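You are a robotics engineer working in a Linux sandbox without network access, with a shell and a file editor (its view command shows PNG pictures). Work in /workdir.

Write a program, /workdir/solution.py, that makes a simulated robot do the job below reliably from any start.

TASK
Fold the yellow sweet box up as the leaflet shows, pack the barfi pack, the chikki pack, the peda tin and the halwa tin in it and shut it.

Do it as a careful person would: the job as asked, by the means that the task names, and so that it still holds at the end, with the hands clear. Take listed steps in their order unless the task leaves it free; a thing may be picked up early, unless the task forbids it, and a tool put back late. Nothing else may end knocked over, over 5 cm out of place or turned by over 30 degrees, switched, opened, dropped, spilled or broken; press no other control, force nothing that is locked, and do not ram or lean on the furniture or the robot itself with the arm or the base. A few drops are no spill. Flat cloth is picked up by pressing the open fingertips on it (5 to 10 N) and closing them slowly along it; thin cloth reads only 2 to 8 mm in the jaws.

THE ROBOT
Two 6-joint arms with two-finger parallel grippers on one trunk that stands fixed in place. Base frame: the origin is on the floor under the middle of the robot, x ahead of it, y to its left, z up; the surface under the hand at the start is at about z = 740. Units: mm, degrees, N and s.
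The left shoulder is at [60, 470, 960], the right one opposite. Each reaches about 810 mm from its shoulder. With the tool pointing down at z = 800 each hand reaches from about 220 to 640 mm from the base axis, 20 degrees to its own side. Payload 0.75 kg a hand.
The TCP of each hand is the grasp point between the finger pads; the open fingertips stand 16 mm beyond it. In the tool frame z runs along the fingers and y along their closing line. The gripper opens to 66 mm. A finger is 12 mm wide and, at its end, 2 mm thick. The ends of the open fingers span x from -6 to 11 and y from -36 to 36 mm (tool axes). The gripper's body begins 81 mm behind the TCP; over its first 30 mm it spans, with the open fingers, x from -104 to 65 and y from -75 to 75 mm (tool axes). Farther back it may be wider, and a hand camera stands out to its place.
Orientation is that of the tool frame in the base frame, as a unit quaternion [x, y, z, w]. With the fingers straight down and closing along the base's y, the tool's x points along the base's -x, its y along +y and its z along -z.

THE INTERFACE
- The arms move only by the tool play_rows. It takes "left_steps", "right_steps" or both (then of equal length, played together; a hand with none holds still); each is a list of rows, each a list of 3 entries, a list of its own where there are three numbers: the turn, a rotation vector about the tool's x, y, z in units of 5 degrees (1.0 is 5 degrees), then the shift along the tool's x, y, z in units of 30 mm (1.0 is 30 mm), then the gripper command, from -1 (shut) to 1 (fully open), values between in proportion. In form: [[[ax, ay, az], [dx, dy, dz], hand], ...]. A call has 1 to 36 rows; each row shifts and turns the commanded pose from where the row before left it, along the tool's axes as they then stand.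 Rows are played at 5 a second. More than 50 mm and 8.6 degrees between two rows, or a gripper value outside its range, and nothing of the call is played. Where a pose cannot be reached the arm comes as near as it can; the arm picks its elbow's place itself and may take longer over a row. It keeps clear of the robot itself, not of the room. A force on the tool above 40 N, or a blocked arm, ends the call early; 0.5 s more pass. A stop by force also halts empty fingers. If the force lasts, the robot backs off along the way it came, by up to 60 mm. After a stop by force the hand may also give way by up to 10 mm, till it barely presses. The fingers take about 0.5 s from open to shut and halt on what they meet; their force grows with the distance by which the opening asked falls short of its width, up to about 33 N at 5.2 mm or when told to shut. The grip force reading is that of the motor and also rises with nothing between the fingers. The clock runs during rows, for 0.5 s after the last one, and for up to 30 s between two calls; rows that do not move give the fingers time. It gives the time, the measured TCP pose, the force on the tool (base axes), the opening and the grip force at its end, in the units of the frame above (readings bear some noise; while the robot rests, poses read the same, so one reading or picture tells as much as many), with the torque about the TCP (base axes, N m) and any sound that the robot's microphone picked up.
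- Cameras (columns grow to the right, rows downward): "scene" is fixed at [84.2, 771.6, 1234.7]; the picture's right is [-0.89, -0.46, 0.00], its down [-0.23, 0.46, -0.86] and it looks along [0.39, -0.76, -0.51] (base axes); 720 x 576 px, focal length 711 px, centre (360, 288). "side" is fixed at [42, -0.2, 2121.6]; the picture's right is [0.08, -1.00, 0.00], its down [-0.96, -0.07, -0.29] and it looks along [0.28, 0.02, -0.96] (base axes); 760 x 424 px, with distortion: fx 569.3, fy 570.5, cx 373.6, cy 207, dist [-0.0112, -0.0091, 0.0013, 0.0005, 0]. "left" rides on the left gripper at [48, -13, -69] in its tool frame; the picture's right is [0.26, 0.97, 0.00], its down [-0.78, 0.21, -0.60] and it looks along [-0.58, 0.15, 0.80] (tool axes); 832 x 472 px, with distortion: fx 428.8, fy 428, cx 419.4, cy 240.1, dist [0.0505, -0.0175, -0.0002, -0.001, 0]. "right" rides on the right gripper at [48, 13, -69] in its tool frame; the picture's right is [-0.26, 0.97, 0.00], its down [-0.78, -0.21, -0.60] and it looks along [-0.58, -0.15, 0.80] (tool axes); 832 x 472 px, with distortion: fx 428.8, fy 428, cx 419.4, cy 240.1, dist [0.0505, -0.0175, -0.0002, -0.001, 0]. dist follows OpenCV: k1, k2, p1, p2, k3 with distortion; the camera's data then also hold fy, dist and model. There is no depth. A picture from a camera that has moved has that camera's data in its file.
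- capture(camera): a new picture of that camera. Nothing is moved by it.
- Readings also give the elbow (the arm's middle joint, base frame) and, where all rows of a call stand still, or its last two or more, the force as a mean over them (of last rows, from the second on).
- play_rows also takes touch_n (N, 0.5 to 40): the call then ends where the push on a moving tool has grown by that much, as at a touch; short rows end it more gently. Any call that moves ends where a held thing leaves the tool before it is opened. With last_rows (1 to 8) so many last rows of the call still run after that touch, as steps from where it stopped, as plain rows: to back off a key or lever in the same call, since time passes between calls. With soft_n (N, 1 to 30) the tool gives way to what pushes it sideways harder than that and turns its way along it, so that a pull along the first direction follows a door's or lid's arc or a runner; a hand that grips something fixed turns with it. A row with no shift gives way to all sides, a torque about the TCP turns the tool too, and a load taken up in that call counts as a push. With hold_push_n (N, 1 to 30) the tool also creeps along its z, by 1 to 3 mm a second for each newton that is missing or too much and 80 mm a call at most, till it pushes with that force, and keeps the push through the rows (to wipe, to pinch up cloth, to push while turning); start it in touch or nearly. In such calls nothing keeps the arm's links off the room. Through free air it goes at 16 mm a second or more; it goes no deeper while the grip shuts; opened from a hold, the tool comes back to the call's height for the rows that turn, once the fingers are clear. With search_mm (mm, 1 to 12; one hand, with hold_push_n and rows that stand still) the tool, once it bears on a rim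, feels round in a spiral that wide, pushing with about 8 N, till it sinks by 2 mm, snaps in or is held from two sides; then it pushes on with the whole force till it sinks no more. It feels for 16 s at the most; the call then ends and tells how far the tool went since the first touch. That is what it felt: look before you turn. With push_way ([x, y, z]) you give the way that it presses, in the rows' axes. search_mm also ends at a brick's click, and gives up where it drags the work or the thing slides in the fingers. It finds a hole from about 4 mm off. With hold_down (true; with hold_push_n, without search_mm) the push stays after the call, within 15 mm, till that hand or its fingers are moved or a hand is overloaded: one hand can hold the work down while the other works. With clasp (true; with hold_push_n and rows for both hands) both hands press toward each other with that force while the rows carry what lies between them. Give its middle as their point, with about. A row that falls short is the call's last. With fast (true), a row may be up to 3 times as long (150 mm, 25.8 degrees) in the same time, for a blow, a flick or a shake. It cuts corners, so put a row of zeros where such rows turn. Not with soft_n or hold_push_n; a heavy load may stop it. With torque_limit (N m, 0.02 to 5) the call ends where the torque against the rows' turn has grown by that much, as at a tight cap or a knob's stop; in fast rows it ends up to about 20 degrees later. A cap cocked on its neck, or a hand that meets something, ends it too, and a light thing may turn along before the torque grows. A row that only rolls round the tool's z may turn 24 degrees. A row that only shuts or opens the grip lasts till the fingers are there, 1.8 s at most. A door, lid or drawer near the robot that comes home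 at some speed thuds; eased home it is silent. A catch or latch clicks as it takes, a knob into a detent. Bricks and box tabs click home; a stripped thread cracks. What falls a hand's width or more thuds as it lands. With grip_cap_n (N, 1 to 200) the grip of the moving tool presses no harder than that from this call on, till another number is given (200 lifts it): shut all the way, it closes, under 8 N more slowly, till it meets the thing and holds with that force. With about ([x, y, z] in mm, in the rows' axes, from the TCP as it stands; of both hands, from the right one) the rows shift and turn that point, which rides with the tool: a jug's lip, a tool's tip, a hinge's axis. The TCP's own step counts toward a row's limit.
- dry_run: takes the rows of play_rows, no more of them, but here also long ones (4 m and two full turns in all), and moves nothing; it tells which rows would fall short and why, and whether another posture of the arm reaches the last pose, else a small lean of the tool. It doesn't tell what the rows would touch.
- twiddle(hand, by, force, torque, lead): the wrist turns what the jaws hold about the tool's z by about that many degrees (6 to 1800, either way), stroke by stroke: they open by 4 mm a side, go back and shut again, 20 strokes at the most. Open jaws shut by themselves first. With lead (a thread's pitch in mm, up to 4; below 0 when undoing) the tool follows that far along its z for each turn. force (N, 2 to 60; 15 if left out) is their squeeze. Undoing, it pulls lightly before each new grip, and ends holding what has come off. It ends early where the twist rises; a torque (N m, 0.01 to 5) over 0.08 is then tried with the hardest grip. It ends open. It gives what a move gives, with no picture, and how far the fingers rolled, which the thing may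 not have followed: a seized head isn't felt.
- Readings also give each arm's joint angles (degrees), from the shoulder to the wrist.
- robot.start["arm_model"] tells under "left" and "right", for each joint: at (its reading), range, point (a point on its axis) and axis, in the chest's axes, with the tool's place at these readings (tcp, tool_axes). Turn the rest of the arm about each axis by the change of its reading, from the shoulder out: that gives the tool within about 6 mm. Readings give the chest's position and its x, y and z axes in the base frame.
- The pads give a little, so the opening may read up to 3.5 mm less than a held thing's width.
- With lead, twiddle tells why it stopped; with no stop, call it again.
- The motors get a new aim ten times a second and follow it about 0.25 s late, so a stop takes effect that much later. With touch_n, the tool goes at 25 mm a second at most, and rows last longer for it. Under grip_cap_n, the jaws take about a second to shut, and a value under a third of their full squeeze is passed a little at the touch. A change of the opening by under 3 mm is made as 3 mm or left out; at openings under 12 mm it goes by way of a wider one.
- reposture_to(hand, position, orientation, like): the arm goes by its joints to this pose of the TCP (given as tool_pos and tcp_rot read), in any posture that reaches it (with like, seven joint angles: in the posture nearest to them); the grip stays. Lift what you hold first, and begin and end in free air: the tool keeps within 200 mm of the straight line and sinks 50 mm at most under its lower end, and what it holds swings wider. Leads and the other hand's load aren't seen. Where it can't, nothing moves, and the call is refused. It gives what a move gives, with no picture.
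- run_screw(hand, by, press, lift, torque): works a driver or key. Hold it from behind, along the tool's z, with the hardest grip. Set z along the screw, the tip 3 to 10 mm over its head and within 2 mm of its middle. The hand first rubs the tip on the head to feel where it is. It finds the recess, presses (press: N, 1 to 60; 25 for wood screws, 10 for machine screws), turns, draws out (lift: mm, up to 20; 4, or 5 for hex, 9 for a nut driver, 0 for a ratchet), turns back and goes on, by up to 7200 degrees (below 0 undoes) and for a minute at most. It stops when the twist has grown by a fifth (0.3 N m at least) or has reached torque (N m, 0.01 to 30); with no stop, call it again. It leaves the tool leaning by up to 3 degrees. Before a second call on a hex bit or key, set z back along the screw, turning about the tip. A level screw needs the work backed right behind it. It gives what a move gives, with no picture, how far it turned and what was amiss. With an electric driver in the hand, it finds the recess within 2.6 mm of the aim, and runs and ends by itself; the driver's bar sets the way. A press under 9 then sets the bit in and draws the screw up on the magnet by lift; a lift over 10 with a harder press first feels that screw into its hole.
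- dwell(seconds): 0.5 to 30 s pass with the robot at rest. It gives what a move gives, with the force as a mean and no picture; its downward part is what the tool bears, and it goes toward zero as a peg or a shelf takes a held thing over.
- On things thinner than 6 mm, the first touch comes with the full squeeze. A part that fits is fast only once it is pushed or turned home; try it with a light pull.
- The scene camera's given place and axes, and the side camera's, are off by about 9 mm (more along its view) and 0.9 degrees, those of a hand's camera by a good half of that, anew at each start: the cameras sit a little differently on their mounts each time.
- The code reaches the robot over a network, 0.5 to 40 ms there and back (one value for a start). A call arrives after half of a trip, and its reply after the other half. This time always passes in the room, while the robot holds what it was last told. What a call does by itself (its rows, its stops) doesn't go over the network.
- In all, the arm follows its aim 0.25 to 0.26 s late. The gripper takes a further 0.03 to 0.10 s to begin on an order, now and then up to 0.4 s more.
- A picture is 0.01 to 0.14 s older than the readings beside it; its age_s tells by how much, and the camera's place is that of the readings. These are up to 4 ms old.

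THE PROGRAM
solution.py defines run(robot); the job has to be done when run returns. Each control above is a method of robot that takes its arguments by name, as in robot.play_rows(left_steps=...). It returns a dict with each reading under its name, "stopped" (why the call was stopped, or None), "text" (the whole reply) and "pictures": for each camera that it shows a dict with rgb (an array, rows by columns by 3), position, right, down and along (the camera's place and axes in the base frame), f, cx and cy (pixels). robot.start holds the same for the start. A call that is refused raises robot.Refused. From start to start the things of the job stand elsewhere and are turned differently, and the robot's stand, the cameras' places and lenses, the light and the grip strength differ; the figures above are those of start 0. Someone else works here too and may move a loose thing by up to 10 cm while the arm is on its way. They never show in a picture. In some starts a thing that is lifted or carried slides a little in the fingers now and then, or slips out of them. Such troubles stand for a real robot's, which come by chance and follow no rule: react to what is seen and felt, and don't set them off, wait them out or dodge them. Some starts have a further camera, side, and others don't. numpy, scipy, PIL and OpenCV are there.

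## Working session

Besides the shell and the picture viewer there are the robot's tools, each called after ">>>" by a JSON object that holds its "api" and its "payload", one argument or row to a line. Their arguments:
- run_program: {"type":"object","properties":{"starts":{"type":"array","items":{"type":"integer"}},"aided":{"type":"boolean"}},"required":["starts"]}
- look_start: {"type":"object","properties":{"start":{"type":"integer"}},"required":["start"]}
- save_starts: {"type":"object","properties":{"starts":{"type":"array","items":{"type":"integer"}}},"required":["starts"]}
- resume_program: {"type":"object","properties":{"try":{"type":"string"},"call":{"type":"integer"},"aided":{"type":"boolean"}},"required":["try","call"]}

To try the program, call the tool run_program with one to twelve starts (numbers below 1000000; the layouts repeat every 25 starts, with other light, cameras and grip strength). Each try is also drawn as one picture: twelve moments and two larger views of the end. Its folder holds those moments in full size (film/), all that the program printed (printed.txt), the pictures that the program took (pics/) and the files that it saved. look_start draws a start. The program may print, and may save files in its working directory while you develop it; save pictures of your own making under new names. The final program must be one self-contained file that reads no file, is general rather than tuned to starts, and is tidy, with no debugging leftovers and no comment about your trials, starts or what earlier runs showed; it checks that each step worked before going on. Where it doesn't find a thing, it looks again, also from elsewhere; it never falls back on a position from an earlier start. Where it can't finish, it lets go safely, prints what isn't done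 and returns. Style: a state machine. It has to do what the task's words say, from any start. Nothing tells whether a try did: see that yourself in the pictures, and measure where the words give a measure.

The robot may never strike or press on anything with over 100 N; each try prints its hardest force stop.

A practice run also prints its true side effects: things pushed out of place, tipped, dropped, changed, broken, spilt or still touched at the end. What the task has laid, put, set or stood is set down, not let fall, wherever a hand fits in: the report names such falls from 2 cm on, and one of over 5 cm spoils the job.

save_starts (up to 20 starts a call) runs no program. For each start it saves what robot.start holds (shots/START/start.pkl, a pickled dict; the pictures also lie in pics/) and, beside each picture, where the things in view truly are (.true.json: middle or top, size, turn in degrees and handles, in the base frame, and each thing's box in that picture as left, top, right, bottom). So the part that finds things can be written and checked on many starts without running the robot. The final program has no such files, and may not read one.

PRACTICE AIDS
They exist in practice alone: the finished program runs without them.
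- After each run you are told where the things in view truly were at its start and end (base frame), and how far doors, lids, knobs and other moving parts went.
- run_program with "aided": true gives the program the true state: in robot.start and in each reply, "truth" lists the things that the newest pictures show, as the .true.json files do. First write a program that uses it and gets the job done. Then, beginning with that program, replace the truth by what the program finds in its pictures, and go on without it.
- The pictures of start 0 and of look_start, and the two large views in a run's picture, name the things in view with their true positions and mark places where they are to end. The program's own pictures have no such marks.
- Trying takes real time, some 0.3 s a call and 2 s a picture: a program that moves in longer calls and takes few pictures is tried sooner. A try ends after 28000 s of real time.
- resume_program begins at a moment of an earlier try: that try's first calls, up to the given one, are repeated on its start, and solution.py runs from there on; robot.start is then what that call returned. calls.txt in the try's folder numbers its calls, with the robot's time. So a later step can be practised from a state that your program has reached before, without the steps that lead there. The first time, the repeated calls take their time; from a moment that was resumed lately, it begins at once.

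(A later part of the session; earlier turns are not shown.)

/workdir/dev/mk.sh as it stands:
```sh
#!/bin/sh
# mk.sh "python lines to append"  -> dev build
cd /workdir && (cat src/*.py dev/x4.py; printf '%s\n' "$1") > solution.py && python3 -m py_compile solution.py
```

>>> {"api": "resume_program", "payload": {
  "try": "128_start103",
  "call": 453,
  "aided": true
}}

```text
start 103: the program ran to its end; ended at 1206 s after 19 calls; force stops 1, the hardest at 40 N; side effects: none; picture: runs/130_start103/film.png
truly, at the start (base frame, mm): yellow sweet box middle [423.0, 17.0, 741.0], turned 31.0 degrees; barfi pack middle [414.0, -290.0, 751.0], turned -146.0 degrees; yellow sweet box inside top [422.0, 18.0, 743.0], turned 31.0 degrees; chikki pack middle [588.0, -298.0, 750.0], turned -83.0 degrees; peda tin middle [430.0, 362.0, 751.0], turned -12.0 degrees; halwa tin middle [621.0, 384.0, 751.0], turned 40.0 degrees; yellow sweet box lid middle [326.0, 180.0, 741.0], turned to -0.0 degrees (shut 90.0, open 0.0); yellow sweet box right lid wing middle [407.0, 232.0, 741.0], turned to 0.0 degrees (shut 90.0, open 0.0); yellow sweet box lid flap middle [281.0, 255.0, 741.0], turned to 0.0 degrees (shut 90.0, open 0.0); yellow sweet box back wall middle [373.0, 101.0, 741.0], turned to -0.0 degrees (shut 90.0, open 0.0); yellow sweet box right back ear middle [465.0, 155.0, 741.0], turned to 0.0 degrees (shut 90.0, open 0.0); yellow sweet box left lid wing middle [242.0, 133.0, 741.0], turned to 0.0 degrees (shut 90.0, open 0.0); yellow sweet box left back ear middle [281.0, 45.0, 741.0], turned to 0.0 degrees (shut 90.0, open 0.0); yellow sweet box right side middle [515.0, 72.0, 741.0], turned to -0.0 degrees (shut 90.0, open 0.0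); yellow sweet box left side middle [331.0, -38.0, 741.0], turned to -0.0 degrees (shut 90.0, open 0.0); yellow sweet box left front ear middle [381.0, -122.0, 741.0], turned to -0.0 degrees (shut 90.0, open 0.0)
truly, at the end (base frame, mm): yellow sweet box middle [396.0, -6.0, 741.0], turned 7.0 degrees; barfi pack middle [414.0, -289.0, 751.0], turned -147.0 degrees; yellow sweet box inside top [396.0, -4.0, 743.0], turned 7.0 degrees; chikki pack middle [588.0, -298.0, 750.0], turned -83.0 degrees; peda tin middle [430.0, 362.0, 751.0], turned -12.0 degrees; halwa tin middle [621.0, 384.0, 751.0], turned 40.0 degrees; yellow sweet box lid flap middle [367.0, 219.0, 862.0], turned to 56.0 degrees (shut 90.0, open 0.0); yellow sweet box wall top middle [405.0, -74.0, 793.0], turned to 86.9 degrees (shut 90.0, open 0.0); yellow sweet box lid middle [374.0, 163.0, 805.0], turned to -1.2 degrees (shut 90.0, open 0.0); yellow sweet box right lid wing middle [451.0, 165.0, 823.0], turned to 92.9 degrees (shut 90.0, open 0.0); yellow sweet box left front ear middle [353.0, -81.0, 767.0], turned to 89.6 degrees (shut 90.0, open 0.0); yellow sweet box front wall middle [405.0, -77.0, 767.0], turned to 89.4 degrees (shut 90.0, open 0.0); yellow sweet box inner wall middle [404.0, -70.0, 768.0], turned to 92.3 degrees (shut 90.0, open 0.0); yellow sweet box left lid wing middle [301.0, 146.0, 823.0], turned to 96.4 degrees (shut 90.0, open 0.0); yellow sweet box right front ear middle [457.0, -67.0, 768.0], turned to 89.6 degrees (shut 90.0, open 0.0); yellow sweet box left side middle [315.0, -17.0, 767.0], turned to 89.5 degrees (shut 90.0, open 0.0)
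truly, parts that move: yellow sweet box lid turns from 90 (shut) to 0 (open) degrees: -0 at the start, -1.2 to -0 on the way, -1.2 at the end; yellow sweet box right lid wing turns from 90 (shut) to 0 (open) degrees: 0 at the start, 0 to 92.9 on the way, 92.9 at the end; yellow sweet box lid flap turns from 90 (shut) to 0 (open) degrees: 0 at the start, 0 to 56 on the way, 56 at the end; yellow sweet box back wall turns from 90 (shut) to 0 (open) degrees: -0 at the start, -0 to 33.5 on the way, 33.5 at the end; yellow sweet box right back ear turns from 90 (shut) to 0 (open) degrees: 0 at the start, 0 to 88.8 on the way, 88.5 at the end; yellow sweet box left lid wing turns from 90 (shut) to 0 (open) degrees: 0 at the start, 0 to 96.5 on the way, 96.4 at the end; yellow sweet box left back ear turns from 90 (shut) to 0 (open) degrees: 0 at the start, 0 to 87.7 on the way, 87.3 at the end; yellow sweet box right side turns from 90 (shut) to 0 (open) degrees: -0 at the start, -0 to 89.6 on the way, 89 at the end
444 == raise_lid t=1169
454 shrink_back >> left hand out of reach, approached as far as the arm can: row 1 (row 1: the arm would meet the other arm; shor
455 shrink_back >> left hand out of reach, approached as far as the arm can: row 1 (row 1: the arm would meet the other arm; shor
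456 shrink_back >> stopped in row 2 (right hand): the force on the tool passed its limit at 40 N (the readings are from after the
  !call 457 hands 28 table 53 margin -13 x 220 leaflet 181 recover withdraw let_go
457 let_go >> left hand out of reach, approached as far as the arm can: row 6 (row 6: the arm would meet the other arm; shor
458 shrink_back >> left hand out of reach, approached as far as the arm can: row 1 (row 1: the arm would meet the other arm; shor
  !call 460 hands 53 table 52 margin -20 x 217 leaflet 160 recover withdraw let_go
460 let_go >> left hand out of reach, approached as far as the arm can: row 6 (row 6: joint 5 at its end (1 is at the should
  !call 461 hands 21 table 53 margin -7 x 225 leaflet 160 withdraw stand_aside travel
472 look 0.97 [395 -2 8] e-1.0,3.7,0.7 fr=90(89) to=90(87) in=90(92) ba=34(34) fl=57(56) fs=90(89) ffe=88(90) fbe=74(88) fw=94(93) ns=90(90) nfe=88(90) nbe=74(87) nw=97(96)
472 == pack t=1206
until 472
```

>>> {"api": "resume_program", "payload": {
  "try": "128_start103",
  "call": 459,
  "aided": true
}}

```text
start 103: the program ran to its end; ended at 1206 s after 12 calls; force stops 1, the hardest at 40 N; side effects: none; picture: runs/131_start103/film.png
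truly, at the start (base frame, mm): yellow sweet box middle [423.0, 17.0, 741.0], turned 31.0 degrees; barfi pack middle [414.0, -290.0, 751.0], turned -146.0 degrees; yellow sweet box inside top [422.0, 18.0, 743.0], turned 31.0 degrees; chikki pack middle [588.0, -298.0, 750.0], turned -83.0 degrees; peda tin middle [430.0, 362.0, 751.0], turned -12.0 degrees; halwa tin middle [621.0, 384.0, 751.0], turned 40.0 degrees; yellow sweet box lid middle [326.0, 180.0, 741.0], turned to -0.0 degrees (shut 90.0, open 0.0); yellow sweet box right lid wing middle [407.0, 232.0, 741.0], turned to 0.0 degrees (shut 90.0, open 0.0); yellow sweet box lid flap middle [281.0, 255.0, 741.0], turned to 0.0 degrees (shut 90.0, open 0.0); yellow sweet box back wall middle [373.0, 101.0, 741.0], turned to -0.0 degrees (shut 90.0, open 0.0); yellow sweet box right back ear middle [465.0, 155.0, 741.0], turned to 0.0 degrees (shut 90.0, open 0.0); yellow sweet box left lid wing middle [242.0, 133.0, 741.0], turned to 0.0 degrees (shut 90.0, open 0.0); yellow sweet box left back ear middle [281.0, 45.0, 741.0], turned to 0.0 degrees (shut 90.0, open 0.0); yellow sweet box right side middle [515.0, 72.0, 741.0], turned to -0.0 degrees (shut 90.0, open 0.0); yellow sweet box left side middle [331.0, -38.0, 741.0], turned to -0.0 degrees (shut 90.0, open 0.0); yellow sweet box left front ear middle [381.0, -122.0, 741.0], turned to -0.0 degrees (shut 90.0, open 0.0)
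truly, at the end (base frame, mm): yellow sweet box middle [357.0, -8.0, 741.0], turned -2.0 degrees; barfi pack middle [414.0, -289.0, 751.0], turned -147.0 degrees; yellow sweet box inside top [357.0, -7.0, 743.0], turned -2.0 degrees; chikki pack middle [588.0, -298.0, 750.0], turned -83.0 degrees; peda tin middle [430.0, 362.0, 751.0], turned -12.0 degrees; halwa tin middle [621.0, 384.0, 751.0], turned 40.0 degrees; yellow sweet box lid flap middle [364.0, 219.0, 861.0], turned to 56.1 degrees (shut 90.0, open 0.0); yellow sweet box wall top middle [355.0, -77.0, 793.0], turned to 87.1 degrees (shut 90.0, open 0.0); yellow sweet box lid middle [362.0, 162.0, 805.0], turned to -1.3 degrees (shut 90.0, open 0.0); yellow sweet box front wall middle [355.0, -80.0, 767.0], turned to 89.4 degrees (shut 90.0, open 0.0); yellow sweet box right lid wing middle [438.0, 152.0, 823.0], turned to 92.9 degrees (shut 90.0, open 0.0); yellow sweet box inner wall middle [355.0, -73.0, 768.0], turned to 92.1 degrees (shut 90.0, open 0.0); yellow sweet box right front ear middle [408.0, -78.0, 767.0], turned to 89.6 degrees (shut 90.0, open 0.0); yellow sweet box left lid wing middle [287.0, 157.0, 823.0], turned to 96.4 degrees (shut 90.0, open 0.0); yellow sweet box left front ear middle [303.0, -75.0, 767.0], turned to 89.6 degrees (shut 90.0, open 0.0); yellow sweet box right side middle [439.0, -11.0, 767.0], turned to 89.6 degrees (shut 90.0, open 0.0)
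truly, parts that move: yellow sweet box lid turns from 90 (shut) to 0 (open) degrees: -0 at the start, -1.3 to -0 on the way, -1.3 at the end; yellow sweet box right lid wing turns from 90 (shut) to 0 (open) degrees: 0 at the start, 0 to 92.9 on the way, 92.9 at the end; yellow sweet box lid flap turns from 90 (shut) to 0 (open) degrees: 0 at the start, 0 to 56.1 on the way, 56.1 at the end; yellow sweet box back wall turns from 90 (shut) to 0 (open) degrees: -0 at the start, -0 to 33.2 on the way, 33.2 at the end; yellow sweet box right back ear turns from 90 (shut) to 0 (open) degrees: 0 at the start, 0 to 88.8 on the way, 88.5 at the end; yellow sweet box left lid wing turns from 90 (shut) to 0 (open) degrees: 0 at the start, 0 to 96.5 on the way, 96.4 at the end; yellow sweet box left back ear turns from 90 (shut) to 0 (open) degrees: 0 at the start, 0 to 87.7 on the way, 87.6 at the end; yellow sweet box right side turns from 90 (shut) to 0 (open) degrees: -0 at the start, -0 to 89.6 on the way, 89.6 at the end
444 == raise_lid t=1178
  !call 454 hands -9 table 189 margin -4 x 204 leaflet 251 recover recover shrink_back
  !call 455 hands -3 table 189 margin 1 x 211 leaflet 251 withdraw stand_aside travel
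455 travel >> stopped in row 4 (right hand): the force on the tool passed its limit at 40 N (the readings are from after the
  !call 456 hands -10 table 194 margin 4 x 190 leaflet 263 recover recover shrink_back
  !call 457 hands -2 table 194 margin 8 x 198 leaflet 263 withdraw stand_aside travel
465 look 0.98 [357 -5 -1] e0.0,3.1,0.6 fr=90(89) to=90(87) in=90(92) ba=33(33) fl=58(56) fs=90(90) ffe=88(90) fbe=77(88) fw=93(93) ns=90(90) nfe=88(90) nbe=76(88) nw=96(96)
465 == pack t=1206
until 465
```

```bash
cd /workdir; sh dev/mk.sh "STRICT=0"
```

```text
(no output)
```

>>> {"api": "run_program", "payload": {
  "starts": [100,103,104,106,107,108],
  "aided": true
}}

```text
start 100: the program ran to its end; ended at 1537 s after 635 calls; force stops 0; side effects: none; picture: runs/132_start100/film.png
truly, at the start (base frame, mm): yellow sweet box middle [383.0, 48.0, 741.0], turned 24.0 degrees; barfi pack middle [463.0, -405.0, 751.0], turned -125.0 degrees; yellow sweet box inside top [382.0, 50.0, 743.0], turned 24.0 degrees; chikki pack middle [467.0, -297.0, 750.0], turned -106.0 degrees; peda tin middle [728.0, 275.0, 751.0], turned 142.0 degrees; halwa tin middle [440.0, 388.0, 751.0], turned -7.0 degrees; yellow sweet box left front ear middle [325.0, -85.0, 741.0], turned to -0.0 degrees (shut 90.0, open 0.0); yellow sweet box inner wall middle [446.0, -93.0, 741.0], turned to -0.0 degrees (shut 90.0, open 0.0); yellow sweet box wall top middle [435.0, -67.0, 741.0], turned to -0.0 degrees (shut 90.0, open 0.0); yellow sweet box back wall middle [343.0, 137.0, 741.0], turned to -0.0 degrees (shut 90.0, open 0.0); yellow sweet box front wall middle [423.0, -41.0, 741.0], turned to -0.0 degrees (shut 90.0, open 0.0); yellow sweet box left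 back ear middle [246.0, 93.0, 741.0], turned to 0.0 degrees (shut 90.0, open 0.0); yellow sweet box lid middle [306.0, 221.0, 741.0], turned to -0.0 degrees (shut 90.0, open 0.0); yellow sweet box left side middle [285.0, 4.0, 741.0], turned to -0.0 degrees (shut 90.0, open 0.0); yellow sweet box left lid wing middle [217.0, 184.0, 741.0], turned to 0.0 degrees (shut 90.0, open 0.0); yellow sweet box right back ear middle [441.0, 180.0, 741.0], turned to 0.0 degrees (shut 90.0, open 0.0)
truly, at the end (base frame, mm): yellow sweet box middle [373.0, 21.0, 741.0], turned 1.0 degrees; barfi pack middle [406.0, 7.0, 754.0], turned -180.0 degrees; yellow sweet box inside top [373.0, 23.0, 743.0], turned 1.0 degrees; chikki pack middle [335.0, 4.0, 753.0], turned -179.0 degrees; peda tin middle [727.0, 275.0, 751.0], turned 142.0 degrees; yellow sweet box lid flap middle [369.0, 252.0, 856.0], turned to 57.0 degrees (shut 90.0, open 0.0); yellow sweet box right lid wing middle [446.0, 188.0, 820.0], turned to 94.3 degrees (shut 90.0, open 0.0); yellow sweet box lid middle [370.0, 194.0, 802.0], turned to -0.9 degrees (shut 90.0, open 0.0); yellow sweet box left lid wing middle [294.0, 186.0, 820.0], turned to 92.5 degrees (shut 90.0, open 0.0); yellow sweet box back wall middle [371.0, 115.0, 755.0], turned to 31.2 degrees (shut 90.0, open 0.0); yellow sweet box right back ear middle [425.0, 91.0, 767.0], turned to 89.0 degrees (shut 90.0, open 0.0); yellow sweet box left back ear middle [319.0, 89.0, 767.0], turned to 89.0 degrees (shut 90.0, open 0.0); yellow sweet box wall top middle [374.0, -47.0, 793.0], turned to 88.2 degrees (shut 90.0, open 0.0); yellow sweet box front wall middle [374.0, -51.0, 767.0], turned to 89.4 degrees (shut 90.0, open 0.0); yellow sweet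 box right front ear middle [426.0, -46.0, 767.0], turned to 89.6 degrees (shut 90.0, open 0.0); yellow sweet box inner wall middle [374.0, -44.0, 768.0], turned to 91.0 degrees (shut 90.0, open 0.0)
truly, parts that move: yellow sweet box left front ear turns from 90 (shut) to 0 (open) degrees: -0 at the start, -68.5 to 172 on the way, 89.6 at the end; yellow sweet box inner wall turns from 90 (shut) to 0 (open) degrees: -0 at the start, -0 to 134.7 on the way, 91 at the end; yellow sweet box wall top turns from 90 (shut) to 0 (open) degrees: -0 at the start, -0 to 94 on the way, 88.2 at the end; yellow sweet box back wall turns from 90 (shut) to 0 (open) degrees: -0 at the start, -1.1 to 81 on the way, 31.2 at the end; yellow sweet box front wall turns from 90 (shut) to 0 (open) degrees: -0 at the start, -0.2 to 90.6 on the way, 89.4 at the end; yellow sweet box left back ear turns from 90 (shut) to 0 (open) degrees: 0 at the start, -68.4 to 172 on the way, 89 at the end; yellow sweet box lid turns from 90 (shut) to 0 (open) degrees: -0 at the start, -0.9 to 6.7 on the way, -0.9 at the end; yellow sweet box left side turns from 90 (shut) to 0 (open) degrees: -0 at the start, -0 to 157.8 on the way, 89.7 at the end
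135 prise >> right hand out of reach, approached as far as the arm can: row 9 (row 9: the arm can't 
445 stopped: the barfi pack is no longer where it was seen
! TROUBLE could not pack the peda tin

start 103: the program ran to its end; ended at 1436 s after 565 calls; force stops 0; side effects: none; picture: runs/132_start103/film.png
truly, at the start (base frame, mm): yellow sweet box middle [423.0, 17.0, 741.0], turned 31.0 degrees; barfi pack middle [414.0, -290.0, 751.0], turned -146.0 degrees; yellow sweet box inside top [422.0, 18.0, 743.0], turned 31.0 degrees; chikki pack middle [588.0, -298.0, 750.0], turned -83.0 degrees; peda tin middle [430.0, 362.0, 751.0], turned -12.0 degrees; halwa tin middle [621.0, 384.0, 751.0], turned 40.0 degrees; yellow sweet box lid middle [326.0, 180.0, 741.0], turned to -0.0 degrees (shut 90.0, open 0.0); yellow sweet box right lid wing middle [407.0, 232.0, 741.0], turned to 0.0 degrees (shut 90.0, open 0.0); yellow sweet box lid flap middle [281.0, 255.0, 741.0], turned to 0.0 degrees (shut 90.0, open 0.0); yellow sweet box back wall middle [373.0, 101.0, 741.0], turned to -0.0 degrees (shut 90.0, open 0.0); yellow sweet box right back ear middle [465.0, 155.0, 741.0], turned to 0.0 degrees (shut 90.0, open 0.0); yellow sweet box left lid wing middle [242.0, 133.0, 741.0], turned to 0.0 degrees (shut 90.0, open 0.0); yellow sweet box left back ear middle [281.0, 45.0, 741.0], turned to 0.0 degrees (shut 90.0, open 0.0); yellow sweet box right side middle [515.0, 72.0, 741.0], turned to -0.0 degrees (shut 90.0, open 0.0); yellow sweet box left side middle [331.0, -38.0, 741.0], turned to -0.0 degrees (shut 90.0, open 0.0); yellow sweet box left front ear middle [381.0, -122.0, 741.0], turned to -0.0 degrees (shut 90.0, open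 0.0)
truly, at the end (base frame, mm): yellow sweet box middle [374.0, 10.0, 741.0], turned 0.0 degrees; barfi pack middle [406.0, -9.0, 754.0], turned 180.0 degrees; yellow sweet box inside top [374.0, 12.0, 743.0], turned 0.0 degrees; chikki pack middle [334.0, -7.0, 753.0], turned 1.0 degrees; peda tin middle [408.0, 43.0, 754.0], turned -11.0 degrees; halwa tin middle [343.0, 46.0, 754.0], turned 41.0 degrees; yellow sweet box back wall middle [373.0, 82.0, 767.0], turned to 87.7 degrees (shut 90.0, open 0.0); yellow sweet box right back ear middle [426.0, 79.0, 767.0], turned to 89.5 degrees (shut 90.0, open 0.0); yellow sweet box wall top middle [374.0, -59.0, 793.0], turned to 88.3 degrees (shut 90.0, open 0.0); yellow sweet box left back ear middle [320.0, 78.0, 767.0], turned to 89.5 degrees (shut 90.0, open 0.0); yellow sweet box front wall middle [374.0, -62.0, 767.0], turned to 89.4 degrees (shut 90.0, open 0.0); yellow sweet box inner wall middle [374.0, -55.0, 768.0], turned to 90.9 degrees (shut 90.0, open 0.0); yellow sweet box right front ear middle [426.0, -58.0, 767.0], turned to 89.6 degrees (shut 90.0, open 0.0); yellow sweet box left front ear middle [322.0, -59.0, 767.0], turned to 89.6 degrees (shut 90.0, open 0.0); yellow sweet box lid flap middle [374.0, -50.0, 766.0], turned to 85.2 degrees (shut 90.0, open 0.0); yellow sweet box lid middle [374.0, 17.0, 790.0], turned to 94.5 degrees (shut 90.0, open 0.0)
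truly, parts that move: yellow sweet box lid turns from 90 (shut) to 0 (open) degrees: -0 at the start, -1.1 to 94.6 on the way, 94.5 at the end; yellow sweet box right lid wing turns from 90 (shut) to 0 (open) degrees: 0 at the start, 0 to 172 on the way, 95.5 at the end; yellow sweet box lid flap turns from 90 (shut) to 0 (open) degrees: 0 at the start, 0 to 105.6 on the way, 85.2 at the end; yellow sweet box back wall turns from 90 (shut) to 0 (open) degrees: -0 at the start, -0.4 to 90.5 on the way, 87.7 at the end; yellow sweet box right back ear turns from 90 (shut) to 0 (open) degrees: 0 at the start, -76.5 to 172 on the way, 89.5 at the end; yellow sweet box left lid wing turns from 90 (shut) to 0 (open) degrees: 0 at the start, 0 to 159 on the way, 93.1 at the end; yellow sweet box left back ear turns from 90 (shut) to 0 (open) degrees: 0 at the start, -71.1 to 172 on the way, 89.5 at the end; yellow sweet box right side turns from 90 (shut) to 0 (open) degrees: -0 at the start, -0 to 160.3 on the way, 89.7 at the end
254 fold_ear >> stopped in row 23 (left hand): the held thing left the tool; the commanded pose is n
280 seat >> stopped in row 4 (right hand): the held thing left the tool; the commanded pose is now t
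283 seat >> stopped in row 3 (right hand): the held thing left the tool; the commanded pose is now t
DONE 565 t=1436 {'bring the box to its place of work': 4, 'prise up the far side': 2, 'fold the far

start 104: the program ran to its end; ended at 1457 s after 576 calls; force stops 0; side effects: none; picture: runs/132_start104/film.png
truly, at the start (base frame, mm): yellow sweet box middle [381.0, -28.0, 741.0], turned 13.0 degrees; barfi pack middle [376.0, -422.0, 751.0], turned -134.0 degrees; yellow sweet box inside top [381.0, -26.0, 743.0], turned 13.0 degrees; chikki pack middle [495.0, -452.0, 750.0], turned -147.0 degrees; peda tin middle [536.0, 279.0, 751.0], turned -115.0 degrees; halwa tin middle [581.0, 379.0, 751.0], turned -88.0 degrees; yellow sweet box lid middle [338.0, 156.0, 741.0], turned to -0.0 degrees (shut 90.0, open 0.0); yellow sweet box right lid wing middle [431.0, 182.0, 741.0], turned to 0.0 degrees (shut 90.0, open 0.0); yellow sweet box back wall middle [359.0, 67.0, 741.0], turned to -0.0 degrees (shut 90.0, open 0.0); yellow sweet box right back ear middle [463.0, 91.0, 741.0], turned to 0.0 degrees (shut 90.0, open 0.0); yellow sweet box lid flap middle [318.0, 242.0, 741.0], turned to 0.0 degrees (shut 90.0, open 0.0); yellow sweet box left lid wing middle [244.0, 137.0, 741.0], turned to 0.0 degrees (shut 90.0, open 0.0); yellow sweet box left back ear middle [255.0, 42.0, 741.0], turned to 0.0 degrees (shut 90.0, open 0.0); yellow sweet box left front ear middle [300.0, -147.0, 741.0], turned to -0.0 degrees (shut 90.0, open 0.0); yellow sweet box right side middle [486.0, -3.0, 741.0], turned to -0.0 degrees (shut 90.0, open 0.0); yellow sweet box front wall middle [404.0, -122.0, 741.0], turned to -0.0 degrees (shut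 90.0, open 0.0)
truly, at the end (base frame, mm): yellow sweet box middle [375.0, 9.0, 741.0], turned 2.0 degrees; yellow sweet box inside top [375.0, 11.0, 743.0], turned 2.0 degrees; chikki pack middle [337.0, -8.0, 753.0], turned -179.0 degrees; peda tin middle [408.0, 44.0, 754.0], turned -113.0 degrees; halwa tin middle [342.0, 46.0, 754.0], turned -87.0 degrees; yellow sweet box wall top middle [377.0, -59.0, 793.0], turned to 89.3 degrees (shut 90.0, open 0.0); yellow sweet box back wall middle [372.0, 82.0, 767.0], turned to 87.5 degrees (shut 90.0, open 0.0); yellow sweet box right back ear middle [426.0, 79.0, 767.0], turned to 89.4 degrees (shut 90.0, open 0.0); yellow sweet box front wall middle [377.0, -63.0, 767.0], turned to 89.5 degrees (shut 90.0, open 0.0); yellow sweet box left back ear middle [319.0, 76.0, 767.0], turned to 89.4 degrees (shut 90.0, open 0.0); yellow sweet box inner wall middle [377.0, -56.0, 767.0], turned to 91.2 degrees (shut 90.0, open 0.0); yellow sweet box left front ear middle [324.0, -61.0, 767.0], turned to 89.6 degrees (shut 90.0, open 0.0); yellow sweet box lid flap middle [377.0, -51.0, 771.0], turned to 85.9 degrees (shut 90.0, open 0.0); yellow sweet box right front ear middle [429.0, -57.0, 767.0], turned to 89.6 degrees (shut 90.0, open 0.0); yellow sweet box lid middle [374.0, 16.0, 792.0], turned to 92.5 degrees (shut 90.0, open 0.0); yellow sweet box right lid wing middle [450.0, 16.0, 773.0], turned to 93.5 degrees (shut 90.0, open 0.0)
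truly, parts that move: yellow sweet box lid turns from 90 (shut) to 0 (open) degrees: -0 at the start, -0.9 to 92.6 on the way, 92.5 at the end; yellow sweet box right lid wing turns from 90 (shut) to 0 (open) degrees: 0 at the start, 0 to 172 on the way, 93.5 at the end; yellow sweet box back wall turns from 90 (shut) to 0 (open) degrees: -0 at the start, -1 to 90.5 on the way, 87.5 at the end; yellow sweet box right back ear turns from 90 (shut) to 0 (open) degrees: 0 at the start, -69.5 to 172 on the way, 89.4 at the end; yellow sweet box lid flap turns from 90 (shut) to 0 (open) degrees: 0 at the start, 0 to 111.2 on the way, 85.9 at the end; yellow sweet box left lid wing turns from 90 (shut) to 0 (open) degrees: 0 at the start, 0 to 161.4 on the way, 90.7 at the end; yellow sweet box left back ear turns from 90 (shut) to 0 (open) degrees: 0 at the start, -66.6 to 169.4 on the way, 89.4 at the end; yellow sweet box left front ear turns from 90 (shut) to 0 (open) degrees: -0 at the start, -66.6 to 172 on the way, 89.6 at the end
153 prise >> stopped in row 10 (right hand): the held thing left the tool; the commanded pose is now
154 prise >> stopped in row 2 (right hand): the held thing left the tool; the commanded pose is now 
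DONE 576 t=1456 {'bring the box to its place of work': 4, 'prise up the far side': 2, 'prise up the

start 106: the program ran to its end; ended at 1582 s after 639 calls; force stops 1, the hardest at 40 N; side effects: none; picture: runs/132_start106/film.png
truly, at the start (base frame, mm): yellow sweet box middle [452.0, -90.0, 741.0], turned 28.0 degrees; barfi pack middle [431.0, -435.0, 751.0], turned -175.0 degrees; yellow sweet box inside top [451.0, -89.0, 743.0], turned 28.0 degrees; chikki pack middle [326.0, -334.0, 750.0], turned 68.0 degrees; peda tin middle [360.0, 347.0, 751.0], turned -160.0 degrees; halwa tin middle [334.0, 253.0, 751.0], turned 147.0 degrees; yellow sweet box left front ear middle [404.0, -227.0, 741.0], turned to -0.0 degrees (shut 90.0, open 0.0); yellow sweet box lid middle [363.0, 76.0, 741.0], turned to 0.0 degrees (shut 90.0, open 0.0); yellow sweet box left side middle [358.0, -141.0, 741.0], turned to -0.0 degrees (shut 90.0, open 0.0); yellow sweet box left lid wing middle [276.0, 33.0, 741.0], turned to 0.0 degrees (shut 90.0, open 0.0); yellow sweet box front wall middle [498.0, -176.0, 741.0], turned to -0.0 degrees (shut 90.0, open 0.0); yellow sweet box lid flap middle [321.0, 153.0, 741.0], turned to 0.0 degrees (shut 90.0, open 0.0); yellow sweet box back wall middle [406.0, -5.0, 741.0], turned to -0.0 degrees (shut 90.0, open 0.0); yellow sweet box wall top middle [512.0, -202.0, 741.0], turned to -0.0 degrees (shut 90.0, open 0.0); yellow sweet box inner wall middle [525.0, -227.0, 741.0], turned to -0.0 degrees (shut 90.0, open 0.0); yellow sweet box right lid wing middle [446.0, 125.0, 741.0], turned to 0.0 degrees (shut 90.0, open 0.0)
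truly, at the end (base frame, mm): yellow sweet box middle [367.0, 7.0, 741.0], turned 0.0 degrees; barfi pack middle [403.0, -7.0, 754.0], turned 179.0 degrees; yellow sweet box inside top [367.0, 9.0, 743.0], turned 0.0 degrees; chikki pack middle [332.0, -11.0, 753.0], turned 0.0 degrees; peda tin middle [408.0, 42.0, 754.0], turned -167.0 degrees; halwa tin middle [339.0, 39.0, 754.0], turned 156.0 degrees; yellow sweet box wall top middle [367.0, -61.0, 792.0], turned to 92.6 degrees (shut 90.0, open 0.0); yellow sweet box back wall middle [366.0, 80.0, 767.0], turned to 87.6 degrees (shut 90.0, open 0.0); yellow sweet box right back ear middle [419.0, 76.0, 767.0], turned to 89.5 degrees (shut 90.0, open 0.0); yellow sweet box front wall middle [367.0, -65.0, 767.0], turned to 89.5 degrees (shut 90.0, open 0.0); yellow sweet box left back ear middle [313.0, 75.0, 767.0], turned to 89.4 degrees (shut 90.0, open 0.0); yellow sweet box right front ear middle [419.0, -61.0, 767.0], turned to 89.6 degrees (shut 90.0, open 0.0); yellow sweet box inner wall middle [367.0, -58.0, 767.0], turned to 87.8 degrees (shut 90.0, open 0.0); yellow sweet box left front ear middle [315.0, -62.0, 767.0], turned to 89.6 degrees (shut 90.0, open 0.0); yellow sweet box lid flap middle [367.0, -54.0, 769.0], turned to 84.9 degrees (shut 90.0, open 0.0); yellow sweet box lid middle [367.0, 14.0, 791.0], turned to 93.6 degrees (shut 90.0, open 0.0)
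truly, parts that move: yellow sweet box left front ear turns from 90 (shut) to 0 (open) degrees: -0 at the start, -70.2 to 167.6 on the way, 89.6 at the end; yellow sweet box lid turns from 90 (shut) to 0 (open) degrees: 0 at the start, -7.4 to 93.8 on the way, 93.6 at the end; yellow sweet box left side turns from 90 (shut) to 0 (open) degrees: -0 at the start, -0 to 158.3 on the way, 89.5 at the end; yellow sweet box left lid wing turns from 90 (shut) to 0 (open) degrees: 0 at the start, 0 to 163.5 on the way, 96.6 at the end; yellow sweet box front wall turns from 90 (shut) to 0 (open) degrees: -0 at the start, -0.2 to 90.5 on the way, 89.5 at the end; yellow sweet box lid flap turns from 90 (shut) to 0 (open) degrees: 0 at the start, 0 to 115.4 on the way, 84.9 at the end; yellow sweet box back wall turns from 90 (shut) to 0 (open) degrees: -0 at the start, -3.3 to 90.5 on the way, 87.6 at the end; yellow sweet box wall top turns from 90 (shut) to 0 (open) degrees: -0 at the start, -0 to 92.9 on the way, 92.6 at the end
89 stopped: the halwa tin is no longer where it was seen
474 raise_lid >> stopped in row 8 (right hand): the force on the tool passed its limit at 40 N (the 
DONE 639 t=1582 {'clear the halwa tin': 2, 'move the arms freely': 2, 'bring the box to its place of

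start 107: the program ran to its end; ended at 1736 s after 777 calls; force stops 0; side effects: none; picture: runs/132_start107/film.png
truly, at the start (base frame, mm): yellow sweet box middle [424.0, -110.0, 741.0], turned 0.0 degrees; barfi pack middle [274.0, -371.0, 751.0], turned 83.0 degrees; yellow sweet box inside top [424.0, -108.0, 743.0], turned 0.0 degrees; chikki pack middle [480.0, -457.0, 750.0], turned -19.0 degrees; peda tin middle [383.0, 248.0, 751.0], turned -97.0 degrees; halwa tin middle [255.0, 262.0, 751.0], turned -158.0 degrees; yellow sweet box left lid wing middle [329.0, 83.0, 741.0], turned to 0.0 degrees (shut 90.0, open 0.0); yellow sweet box inner wall middle [423.0, -265.0, 741.0], turned to -0.0 degrees (shut 90.0, open 0.0); yellow sweet box lid middle [425.0, 79.0, 741.0], turned to 0.0 degrees (shut 90.0, open 0.0); yellow sweet box wall top middle [423.0, -236.0, 741.0], turned to -0.0 degrees (shut 90.0, open 0.0); yellow sweet box left back ear middle [318.0, -13.0, 741.0], turned to 0.0 degrees (shut 90.0, open 0.0); yellow sweet box lid flap middle [426.0, 166.0, 741.0], turned to 0.0 degrees (shut 90.0, open 0.0); yellow sweet box front wall middle [423.0, -207.0, 741.0], turned to -0.0 degrees (shut 90.0, open 0.0); yellow sweet box back wall middle [425.0, -13.0, 741.0], turned to -0.0 degrees (shut 90.0, open 0.0); yellow sweet box right front ear middle [530.0, -208.0, 741.0], turned to -0.0 degrees (shut 90.0, open 0.0); yellow sweet box left front ear middle [316.0, -207.0, 741.0], turned to -0.0 degrees (shut 90.0, open 0.0)
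truly, at the end (base frame, mm): yellow sweet box middle [374.0, 15.0, 741.0], turned 0.0 degrees; barfi pack middle [412.0, 0.0, 754.0], turned 0.0 degrees; yellow sweet box inside top [374.0, 17.0, 743.0], turned 0.0 degrees; chikki pack middle [337.0, -2.0, 753.0], turned 0.0 degrees; peda tin middle [406.0, 47.0, 764.0], turned -102.0 degrees; halwa tin middle [255.0, 262.0, 751.0], turned -158.0 degrees; yellow sweet box lid flap middle [373.0, 243.0, 860.0], turned to 58.4 degrees (shut 90.0, open 0.0); yellow sweet box lid middle [373.0, 187.0, 804.0], turned to -0.8 degrees (shut 90.0, open 0.0); yellow sweet box right lid wing middle [449.0, 180.0, 822.0], turned to 94.7 degrees (shut 90.0, open 0.0); yellow sweet box left lid wing middle [297.0, 179.0, 822.0], turned to 90.7 degrees (shut 90.0, open 0.0); yellow sweet box back wall middle [374.0, 109.0, 755.0], turned to 32.5 degrees (shut 90.0, open 0.0); yellow sweet box right back ear middle [427.0, 80.0, 767.0], turned to 96.9 degrees (shut 90.0, open 0.0); yellow sweet box left back ear middle [321.0, 84.0, 767.0], turned to 88.5 degrees (shut 90.0, open 0.0); yellow sweet box wall top middle [375.0, -53.0, 793.0], turned to 87.9 degrees (shut 90.0, open 0.0); yellow sweet box front wall middle [375.0, -56.0, 767.0], turned to 89.4 degrees (shut 90.0, open 0.0); yellow sweet box right front ear middle [427.0, -53.0, 767.0], turned to 89.6 degrees (shut 90.0, open 0.0)
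truly, parts that move: yellow sweet box left lid wing turns from 90 (shut) to 0 (open) degrees: 0 at the start, 0 to 162.8 on the way, 90.7 at the end; yellow sweet box inner wall turns from 90 (shut) to 0 (open) degrees: -0 at the start, -0 to 135.5 on the way, 91.3 at the end; yellow sweet box lid turns from 90 (shut) to 0 (open) degrees: 0 at the start, -0.8 to 4.8 on the way, -0.8 at the end; yellow sweet box wall top turns from 90 (shut) to 0 (open) degrees: -0 at the start, -0 to 93.9 on the way, 87.9 at the end; yellow sweet box left back ear turns from 90 (shut) to 0 (open) degrees: 0 at the start, -71.6 to 171.7 on the way, 88.5 at the end; yellow sweet box lid flap turns from 90 (shut) to 0 (open) degrees: 0 at the start, 0 to 106.6 on the way, 58.4 at the end; yellow sweet box front wall turns from 90 (shut) to 0 (open) degrees: -0 at the start, -0.2 to 90.6 on the way, 89.4 at the end; yellow sweet box back wall turns from 90 (shut) to 0 (open) degrees: -0 at the start, -1.1 to 82.5 on the way, 32.5 at the end
270 fold_ear >> stopped in row 23 (left hand): the held thing left the tool; the commanded pose is n
300 seat >> heard: click, click | stopped in row 1 (right hand): the held thing left the tool; the c
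474 carry >> stopped in row 7 (right hand): the held thing left the tool; the commanded pose is now 
502 carry >> stopped in row 11 (right hand): the held thing left the tool; the commanded pose is now
605 carry >> left hand out of reach, approached as far as the arm can: row 6 (row 6: the arm would m
608 let_go >> left hand out of reach, approached as far as the arm can: row 1 (row 1: the arm would 
629 carry >> left hand out of reach, approached as far as the arm can: row 6 (row 6: the arm would m
632 let_go >> left hand out of reach, approached as far as the arm can: row 1 (row 1: the arm would 
653 carry >> left hand out of reach, approached as far as the arm can: row 6 (row 6: the arm would m
656 let_go >> left hand out of reach, approached as far as the arm can: row 1 (row 1: the arm would 
659 let_go >> left hand out of reach, approached as far as the arm can: row 1 (row 1: the arm would 
662 let_go >> left hand out of reach, approached as far as the arm can: row 1 (row 1: the arm would 
683 carry >> left hand out of reach, approached as far as the arm can: row 6 (row 6: the arm would m
686 let_go >> left hand out of reach, approached as far as the arm can: row 1 (row 1: the arm would 
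707 carry >> left hand out of reach, approached as far as the arm can: row 6 (row 6: the arm would m
710 let_go >> left hand out of reach, approached as far as the arm can: row 1 (row 1: the arm would 
731 carry >> left hand out of reach, approached as far as the arm can: row 6 (row 6: the arm would m
734 let_go >> left hand out of reach, approached as far as the arm can: row 1 (row 1: the arm would 
755 carry >> left hand out of reach, approached as far as the arm can: row 6 (row 6: the arm would m
758 let_go >> left hand out of reach, approached as far as the arm can: row 1 (row 1: the arm would 
! TROUBLE could not pack the halwa tin

start 108: the program ran to its end; ended at 1494 s after 594 calls; force stops 0; side effects: none; picture: runs/132_start108/film.png
truly, at the start (base frame, mm): yellow sweet box middle [423.0, -68.0, 741.0], turned 0.0 degrees; barfi pack middle [489.0, -401.0, 751.0], turned -99.0 degrees; yellow sweet box inside top [423.0, -66.0, 743.0], turned 0.0 degrees; chikki pack middle [600.0, -330.0, 750.0], turned 40.0 degrees; peda tin middle [649.0, 301.0, 751.0], turned 93.0 degrees; halwa tin middle [472.0, 346.0, 751.0], turned -29.0 degrees; yellow sweet box front wall middle [423.0, -165.0, 741.0], turned to -0.0 degrees (shut 90.0, open 0.0); yellow sweet box wall top middle [423.0, -194.0, 741.0], turned to -0.0 degrees (shut 90.0, open 0.0); yellow sweet box left front ear middle [316.0, -166.0, 741.0], turned to -0.0 degrees (shut 90.0, open 0.0); yellow sweet box left lid wing middle [326.0, 124.0, 741.0], turned to 0.0 degrees (shut 90.0, open 0.0); yellow sweet box inner wall middle [423.0, -223.0, 741.0], turned to -0.0 degrees (shut 90.0, open 0.0); yellow sweet box left back ear middle [316.0, 28.0, 741.0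], turned to 0.0 degrees (shut 90.0, open 0.0); yellow sweet box lid middle [422.0, 121.0, 741.0], turned to 0.0 degrees (shut 90.0, open 0.0); yellow sweet box back wall middle [423.0, 29.0, 741.0], turned to -0.0 degrees (shut 90.0, open 0.0); yellow sweet box left side middle [316.0, -68.0, 741.0], turned to -0.0 degrees (shut 90.0, open 0.0); yellow sweet box lid flap middle [422.0, 209.0, 741.0], turned to 0.0 degrees (shut 90.0, open 0.0)
truly, at the end (base frame, mm): yellow sweet box middle [378.0, -1.0, 741.0], turned 0.0 degrees; barfi pack middle [413.0, -15.0, 754.0], turned 180.0 degrees; yellow sweet box inside top [378.0, 1.0, 743.0], turned 0.0 degrees; chikki pack middle [341.0, -18.0, 753.0], turned -1.0 degrees; peda tin middle [411.0, 37.0, 754.0], turned 152.0 degrees; halwa tin middle [349.0, 36.0, 754.0], turned -29.0 degrees; yellow sweet box wall top middle [377.0, -69.0, 793.0], turned to 84.5 degrees (shut 90.0, open 0.0); yellow sweet box back wall middle [378.0, 72.0, 767.0], turned to 87.7 degrees (shut 90.0, open 0.0); yellow sweet box front wall middle [377.0, -72.0, 767.0], turned to 89.5 degrees (shut 90.0, open 0.0); yellow sweet box right back ear middle [431.0, 68.0, 767.0], turned to 89.5 degrees (shut 90.0, open 0.0); yellow sweet box left back ear middle [325.0, 68.0, 767.0], turned to 89.5 degrees (shut 90.0, open 0.0); yellow sweet box inner wall middle [377.0, -66.0, 768.0], turned to 95.7 degrees (shut 90.0, open 0.0); yellow sweet box right front ear middle [430.0, -69.0, 767.0], turned to 89.6 degrees (shut 90.0, open 0.0); yellow sweet box left front ear middle [325.0, -69.0, 767.0], turned to 89.6 degrees (shut 90.0, open 0.0); yellow sweet box lid flap middle [377.0, -61.0, 767.0], turned to 84.6 degrees (shut 90.0, open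 0.0); yellow sweet box lid middle [378.0, 6.0, 790.0], turned to 94.1 degrees (shut 90.0, open 0.0)
truly, parts that move: yellow sweet box front wall turns from 90 (shut) to 0 (open) degrees: -0 at the start, -0.2 to 90.6 on the way, 89.5 at the end; yellow sweet box wall top turns from 90 (shut) to 0 (open) degrees: -0 at the start, -0 to 84.8 on the way, 84.5 at the end; yellow sweet box left front ear turns from 90 (shut) to 0 (open) degrees: -0 at the start, -71 to 168.2 on the way, 89.6 at the end; yellow sweet box left lid wing turns from 90 (shut) to 0 (open) degrees: 0 at the start, 0 to 161.1 on the way, 95.1 at the end; yellow sweet box inner wall turns from 90 (shut) to 0 (open) degrees: -0 at the start, -0 to 132.2 on the way, 95.7 at the end; yellow sweet box left back ear turns from 90 (shut) to 0 (open) degrees: 0 at the start, -70.9 to 168.7 on the way, 89.5 at the end; yellow sweet box lid turns from 90 (shut) to 0 (open) degrees: 0 at the start, -0.9 to 94.2 on the way, 94.1 at the end; yellow sweet box back wall turns from 90 (shut) to 0 (open) degrees: -0 at the start, -0.8 to 90.5 on the way, 87.7 at the end
171 prise >> stopped in row 10 (right hand): the held thing left the tool; the commanded pose is now
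DONE 594 t=1494 {'bring the box to its place of work': 4, 'prise up the far side': 4, 'prise up the
```

```bash
cd /workdir; grep -A40 '== pack' runs/132_start100/trace.txt | cut -c1-170; echo; grep -A48 '== pack' runs/132_start107/trace.txt | cut -c1-190; grep -m2 'would m' runs/132_start107/printed.txt
```

```text
436 == pack t=1100
439 peer barfi [ 462. -406.] 0.6:[ 463. -406.   55.] e [-0.2 -1.4] 0 z 11.0 t 0
444 above barfi 6.9:[-51.8  43.3] 2
445 stopped: the barfi pack is no longer where it was seen
454 look 0.98 [372 17 1] e-0.5,-4.5,-0.3 fbe=82(89) nbe=75(89)
457 peer barfi [ 463. -406.] 2.2:[ 396. -367.   51.] e [ 1.1 -1.8] -1 z 11.0 t 0
461 peer barfi [ 396. -367.] 0.4:[ 396. -367.   52.] e [ 0.6 -2.1] 0 z 11.0 t 0
466 above barfi 2.0:[-1.7 -2.7] -0
479 look 0.99 [372 16 1] e-0.8,-4.8,-0.3 fbe=84(89)
483 peer barfi [408.   1.] 1.5:[404.   1.  -1.] e [-1.8 -6.3] -1 z 14.0 t 0
486 peer chikk [ 467. -299.] 0.4:[ 466. -299.   73.] e [-0.9 -1.7] -1 z 10.0 t 0
492 above chikk 2.0:[-0.6 -3.1] -0
504 look 0.99 [371 16 1] e-1.6,-4.7,-0.3
507 peer chikk [336.  -1.] 1.6:[335.  -3. 179.] e [-0.4 -7. ] -2 z 13.0 t 0
510 peer peda  [728. 268.] 0.4:[728. 268.  -4.] e [-0.  -7.3]  z 11.0 t 0
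521 look 0.99 [372 16 1] e-1.0,-4.7,-0.3
524 peer peda  [639. 283.] 7.5:[746. 256.  12.] 12.6:[726. 268.  13.] e [ 17.8 -19. ]  z 11.0 t 0
528 peer peda  [746. 256.] 0.5:[728. 268.  -2.] e [-0.1 -7.4]  z 11.0 t 0
538 look 0.99 [372 16 1] e-0.8,-4.9,-0.4
541 peer peda  [639. 283.] 7.4:[745. 256.  17.] 12.5:[726. 269.   3.] e [ 17.4 -18.5]  z 11.0 t 0
545 peer peda  [745. 256.] 0.3:[728. 267.   4.] e [ 0.2 -8.3]  z 11.0 t 0
555 look 0.99 [372 16 1] e-1.1,-4.7,-0.3
558 peer peda  [640. 282.] 7.5:[745. 256.  24.] 12.7:[725. 268.   2.] e [ 17.8 -19. ]  z 11.0 t 0
562 peer peda  [745. 256.] 0.5:[727. 267.  -0.] e [ 0.2 -7.8]  z 11.0 t 0
572 look 0.99 [372 17 1] e-1.1,-4.5,-0.3 nbe=77(89)
575 peer peda  [638. 282.] 7.6:[745. 256.  12.] 12.6:[725. 268.  -8.] e [ 18.  -19.3]  z 11.0 t 0
579 peer peda  [745. 256.] 0.5:[727. 267.   4.] e [ 0.2 -7.8]  z 11.0 t 0
589 look 0.99 [372 16 1] e-0.7,-4.6,-0.3
592 peer peda  [638. 282.] 7.7:[745. 256.   2.] 12.8:[725. 269.  -7.] e [ 17.6 -18.6]  z 11.0 t 0
596 peer peda  [745. 256.] 0.5:[728. 268.  10.] e [ 0.7 -6.5]  z 11.0 t 0
606 look 0.99 [372 16 1] e-1.2,-4.5,-0.3
609 peer peda  [639. 283.] 7.6:[745. 256.  -8.] 12.7:[726. 268.   3.] e [ 18.1 -19.5]  z 11.0 t 0
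613 peer peda  [745. 256.] 0.5:[727. 268.  -1.] e [ 0.1 -7.3]  z 11.0 t 0
623 look 0.99 [372 17 1] e-1.1,-4.3,-0.3
626 peer peda  [638. 283.] 7.5:[745. 256.   4.] 12.6:[725. 269. -17.] e [ 18.2 -18.9]  z 11.0 t 0
630 peer peda  [745. 256.] 0.4:[727. 268.  -1.] e [ 0.2 -7.4]  z 11.0 t 0
! TROUBLE could not pack the peda tin

462 == pack t=1156
465 peer barfi [ 271. -372.] 0.5:[ 271. -371.   83.] e [-2.8 -0.3] 0 z 11.0 t 0
470 above barfi 1.5:[-1.4  0.8] 0
474 carry >> stopped in row 7 (right hand): the held thing left the tool; the commanded pose is now the measured one
486 look 0.98 [370 14 0] e-4.0,-1.1,0.4 fbe=87(97)
489 peer barfi [ 313. -255.] 2.0:[ 293. -309.   68.] e [-2.1  0.3] 0 z 11.0 t 0
493 peer barfi [ 293. -309.] 0.4:[ 293. -310.   68.] e [-1.7 -0.9] 0 z 11.0 t 0
498 above barfi 1.4:[-1.6  1.6] 0
502 carry >> stopped in row 11 (right hand): the held thing left the tool; the commanded pose is now the measured one
514 look 0.98 [370 14 0] e-3.7,-1.3,0.4 nbe=84(88)
517 peer barfi [ 360. -123.] 1.7:[ 345. -164.   36.] e [-3.  -0.3] -1 z 11.0 t 0
521 peer barfi [ 345. -164.] 0.3:[ 345. -165.   37.] e [-2.9 -0.6] 0 z 11.0 t 0
526 above barfi 1.5:[-0.3  0.9] 0
539 look 0.98 [370 15 1] e-3.6,-0.4,0.5
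542 peer barfi [405.  -2.] 1.9:[408.  -0.   2.] e [-3.9 -1.2] 2 z 14.0 t 0
547 peer chikk [ 477. -457.] 0.5:[ 477. -457.  161.] e [-2.5 -0.4] 0 z 10.0 t 0
552 above chikk 1.7:[-0.1  0.5] -0
564 look 0.99 [370 14 1] e-3.8,-0.8,0.5 fbe=89(97)
567 peer chikk [335.  -3.] 1.4:[335.  -4.  -1.] e [-2.2 -2. ] -1 z 13.0 t 0
570 peer peda  [454. 336.] 0.4:[454. 336.  -8.] e [-3.3 -2.7]  z 11.0 t 0
576 above peda  2.1:[-2.6  6.7] -62
589 look 0.99 [370 15 1] e-3.7,-0.5,0.5 fbe=92(97)
593 peer peda  [400.  51.] 2.0:[403.  42.  -6.] e [-2.6 -5.3]  z 24.0 t 28
598 peer halwa [250. 260.] 1.2:[250. 260.  11.] 33.0:[204. 252.  -2.] e [-5.4 -2.2]  z 11.0 t 0
603 above halwa 1.0:[-0.4  2.4] -33 14.1:[-46.7  78.5] -18
605 carry >> left hand out of reach, approached as far as the arm can: row 6 (row 6: the arm would meet the robot's body; s
608 let_go >> left hand out of reach, approached as far as the arm can: row 1 (row 1: the arm would meet the robot's body; s
619 look 0.99 [371 14 1] e-3.4,-0.9,0.6 fbe=103(97) nbe=74(88)
622 peer halwa [250. 260.] 1.2:[250. 260.   2.] 32.6:[204. 254.  -9.] e [-5.  -2.1]  z 11.0 t 0
627 above halwa 0.9:[-1.2  2.4] -3 53.3:[-39.9 -20.6] -7
629 carry >> left hand out of reach, approached as far as the arm can: row 6 (row 6: the arm would meet the robot's body; s
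632 let_go >> left hand out of reach, approached as far as the arm can: row 1 (row 1: the arm would meet the robot's body; s
643 look 0.99 [370 14 1] e-3.6,-0.9,0.5 fbe=100(97)
646 peer halwa [250. 260.] 1.2:[250. 260.  11.] 31.7:[204. 252. -15.] e [-5.3 -2.1]  z 11.0 t 0
651 above halwa 1.0:[-0.1  2.2] -13 54.6:[-41.3 -19.6] 33
653 carry >> left hand out of reach, approached as far as the arm can: row 6 (row 6: the arm would meet the robot's body; s
656 let_go >> left hand out of reach, approached as far as the arm can: row 1 (row 1: the arm would meet the robot's body; s
659 let_go >> left hand out of reach, approached as far as the arm can: row 1 (row 1: the arm would meet the robot's body; s
662 let_go >> left hand out of reach, approached as far as the arm can: row 1 (row 1: the arm would meet the robot's body; s
673 look 0.99 [371 14 1] e-3.2,-0.9,0.6
676 peer halwa [250. 260.] 1.2:[250. 260.  -8.] 32.1:[204. 254.   2.] e [-5.3 -2.2]  z 11.0 t 0
681 above halwa 1.2:[-0.2  2.1] -2 13.5:[-47.   78.4] 51
683 carry >> left hand out of reach, approached as far as the arm can: row 6 (row 6: the arm would meet the robot's body; s
686 let_go >> left hand out of reach, approached as far as the arm can: row 1 (row 1: the arm would meet the robot's body; s
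697 look 0.98 [370 14 1] e-3.8,-1.1,0.5 ns=88(90) nbe=95(88)
700 peer halwa [250. 260.] 1.2:[250. 259.  11.] 34.9:[205. 259.  -2.] e [-5.2 -2.6]  z 11.0 t 0
705 above halwa 1.1:[-0.7  2.8] -22 53.9:[-42.9 -22.2] -6
707 carry >> left hand out of reach, approached as far as the arm can: row 6 (row 6: the arm would meet the robot's body; s
710 let_go >> left hand out of reach, approached as far as the arm can: row 1 (row 1: the arm would meet the robot's body; s
605 carry >> left hand out of reach, approached as far as the arm can: row 6 (row 6: the arm would m
629 carry >> left hand out of reach, approached as far as the arm can: row 6 (row 6: the arm would m
```

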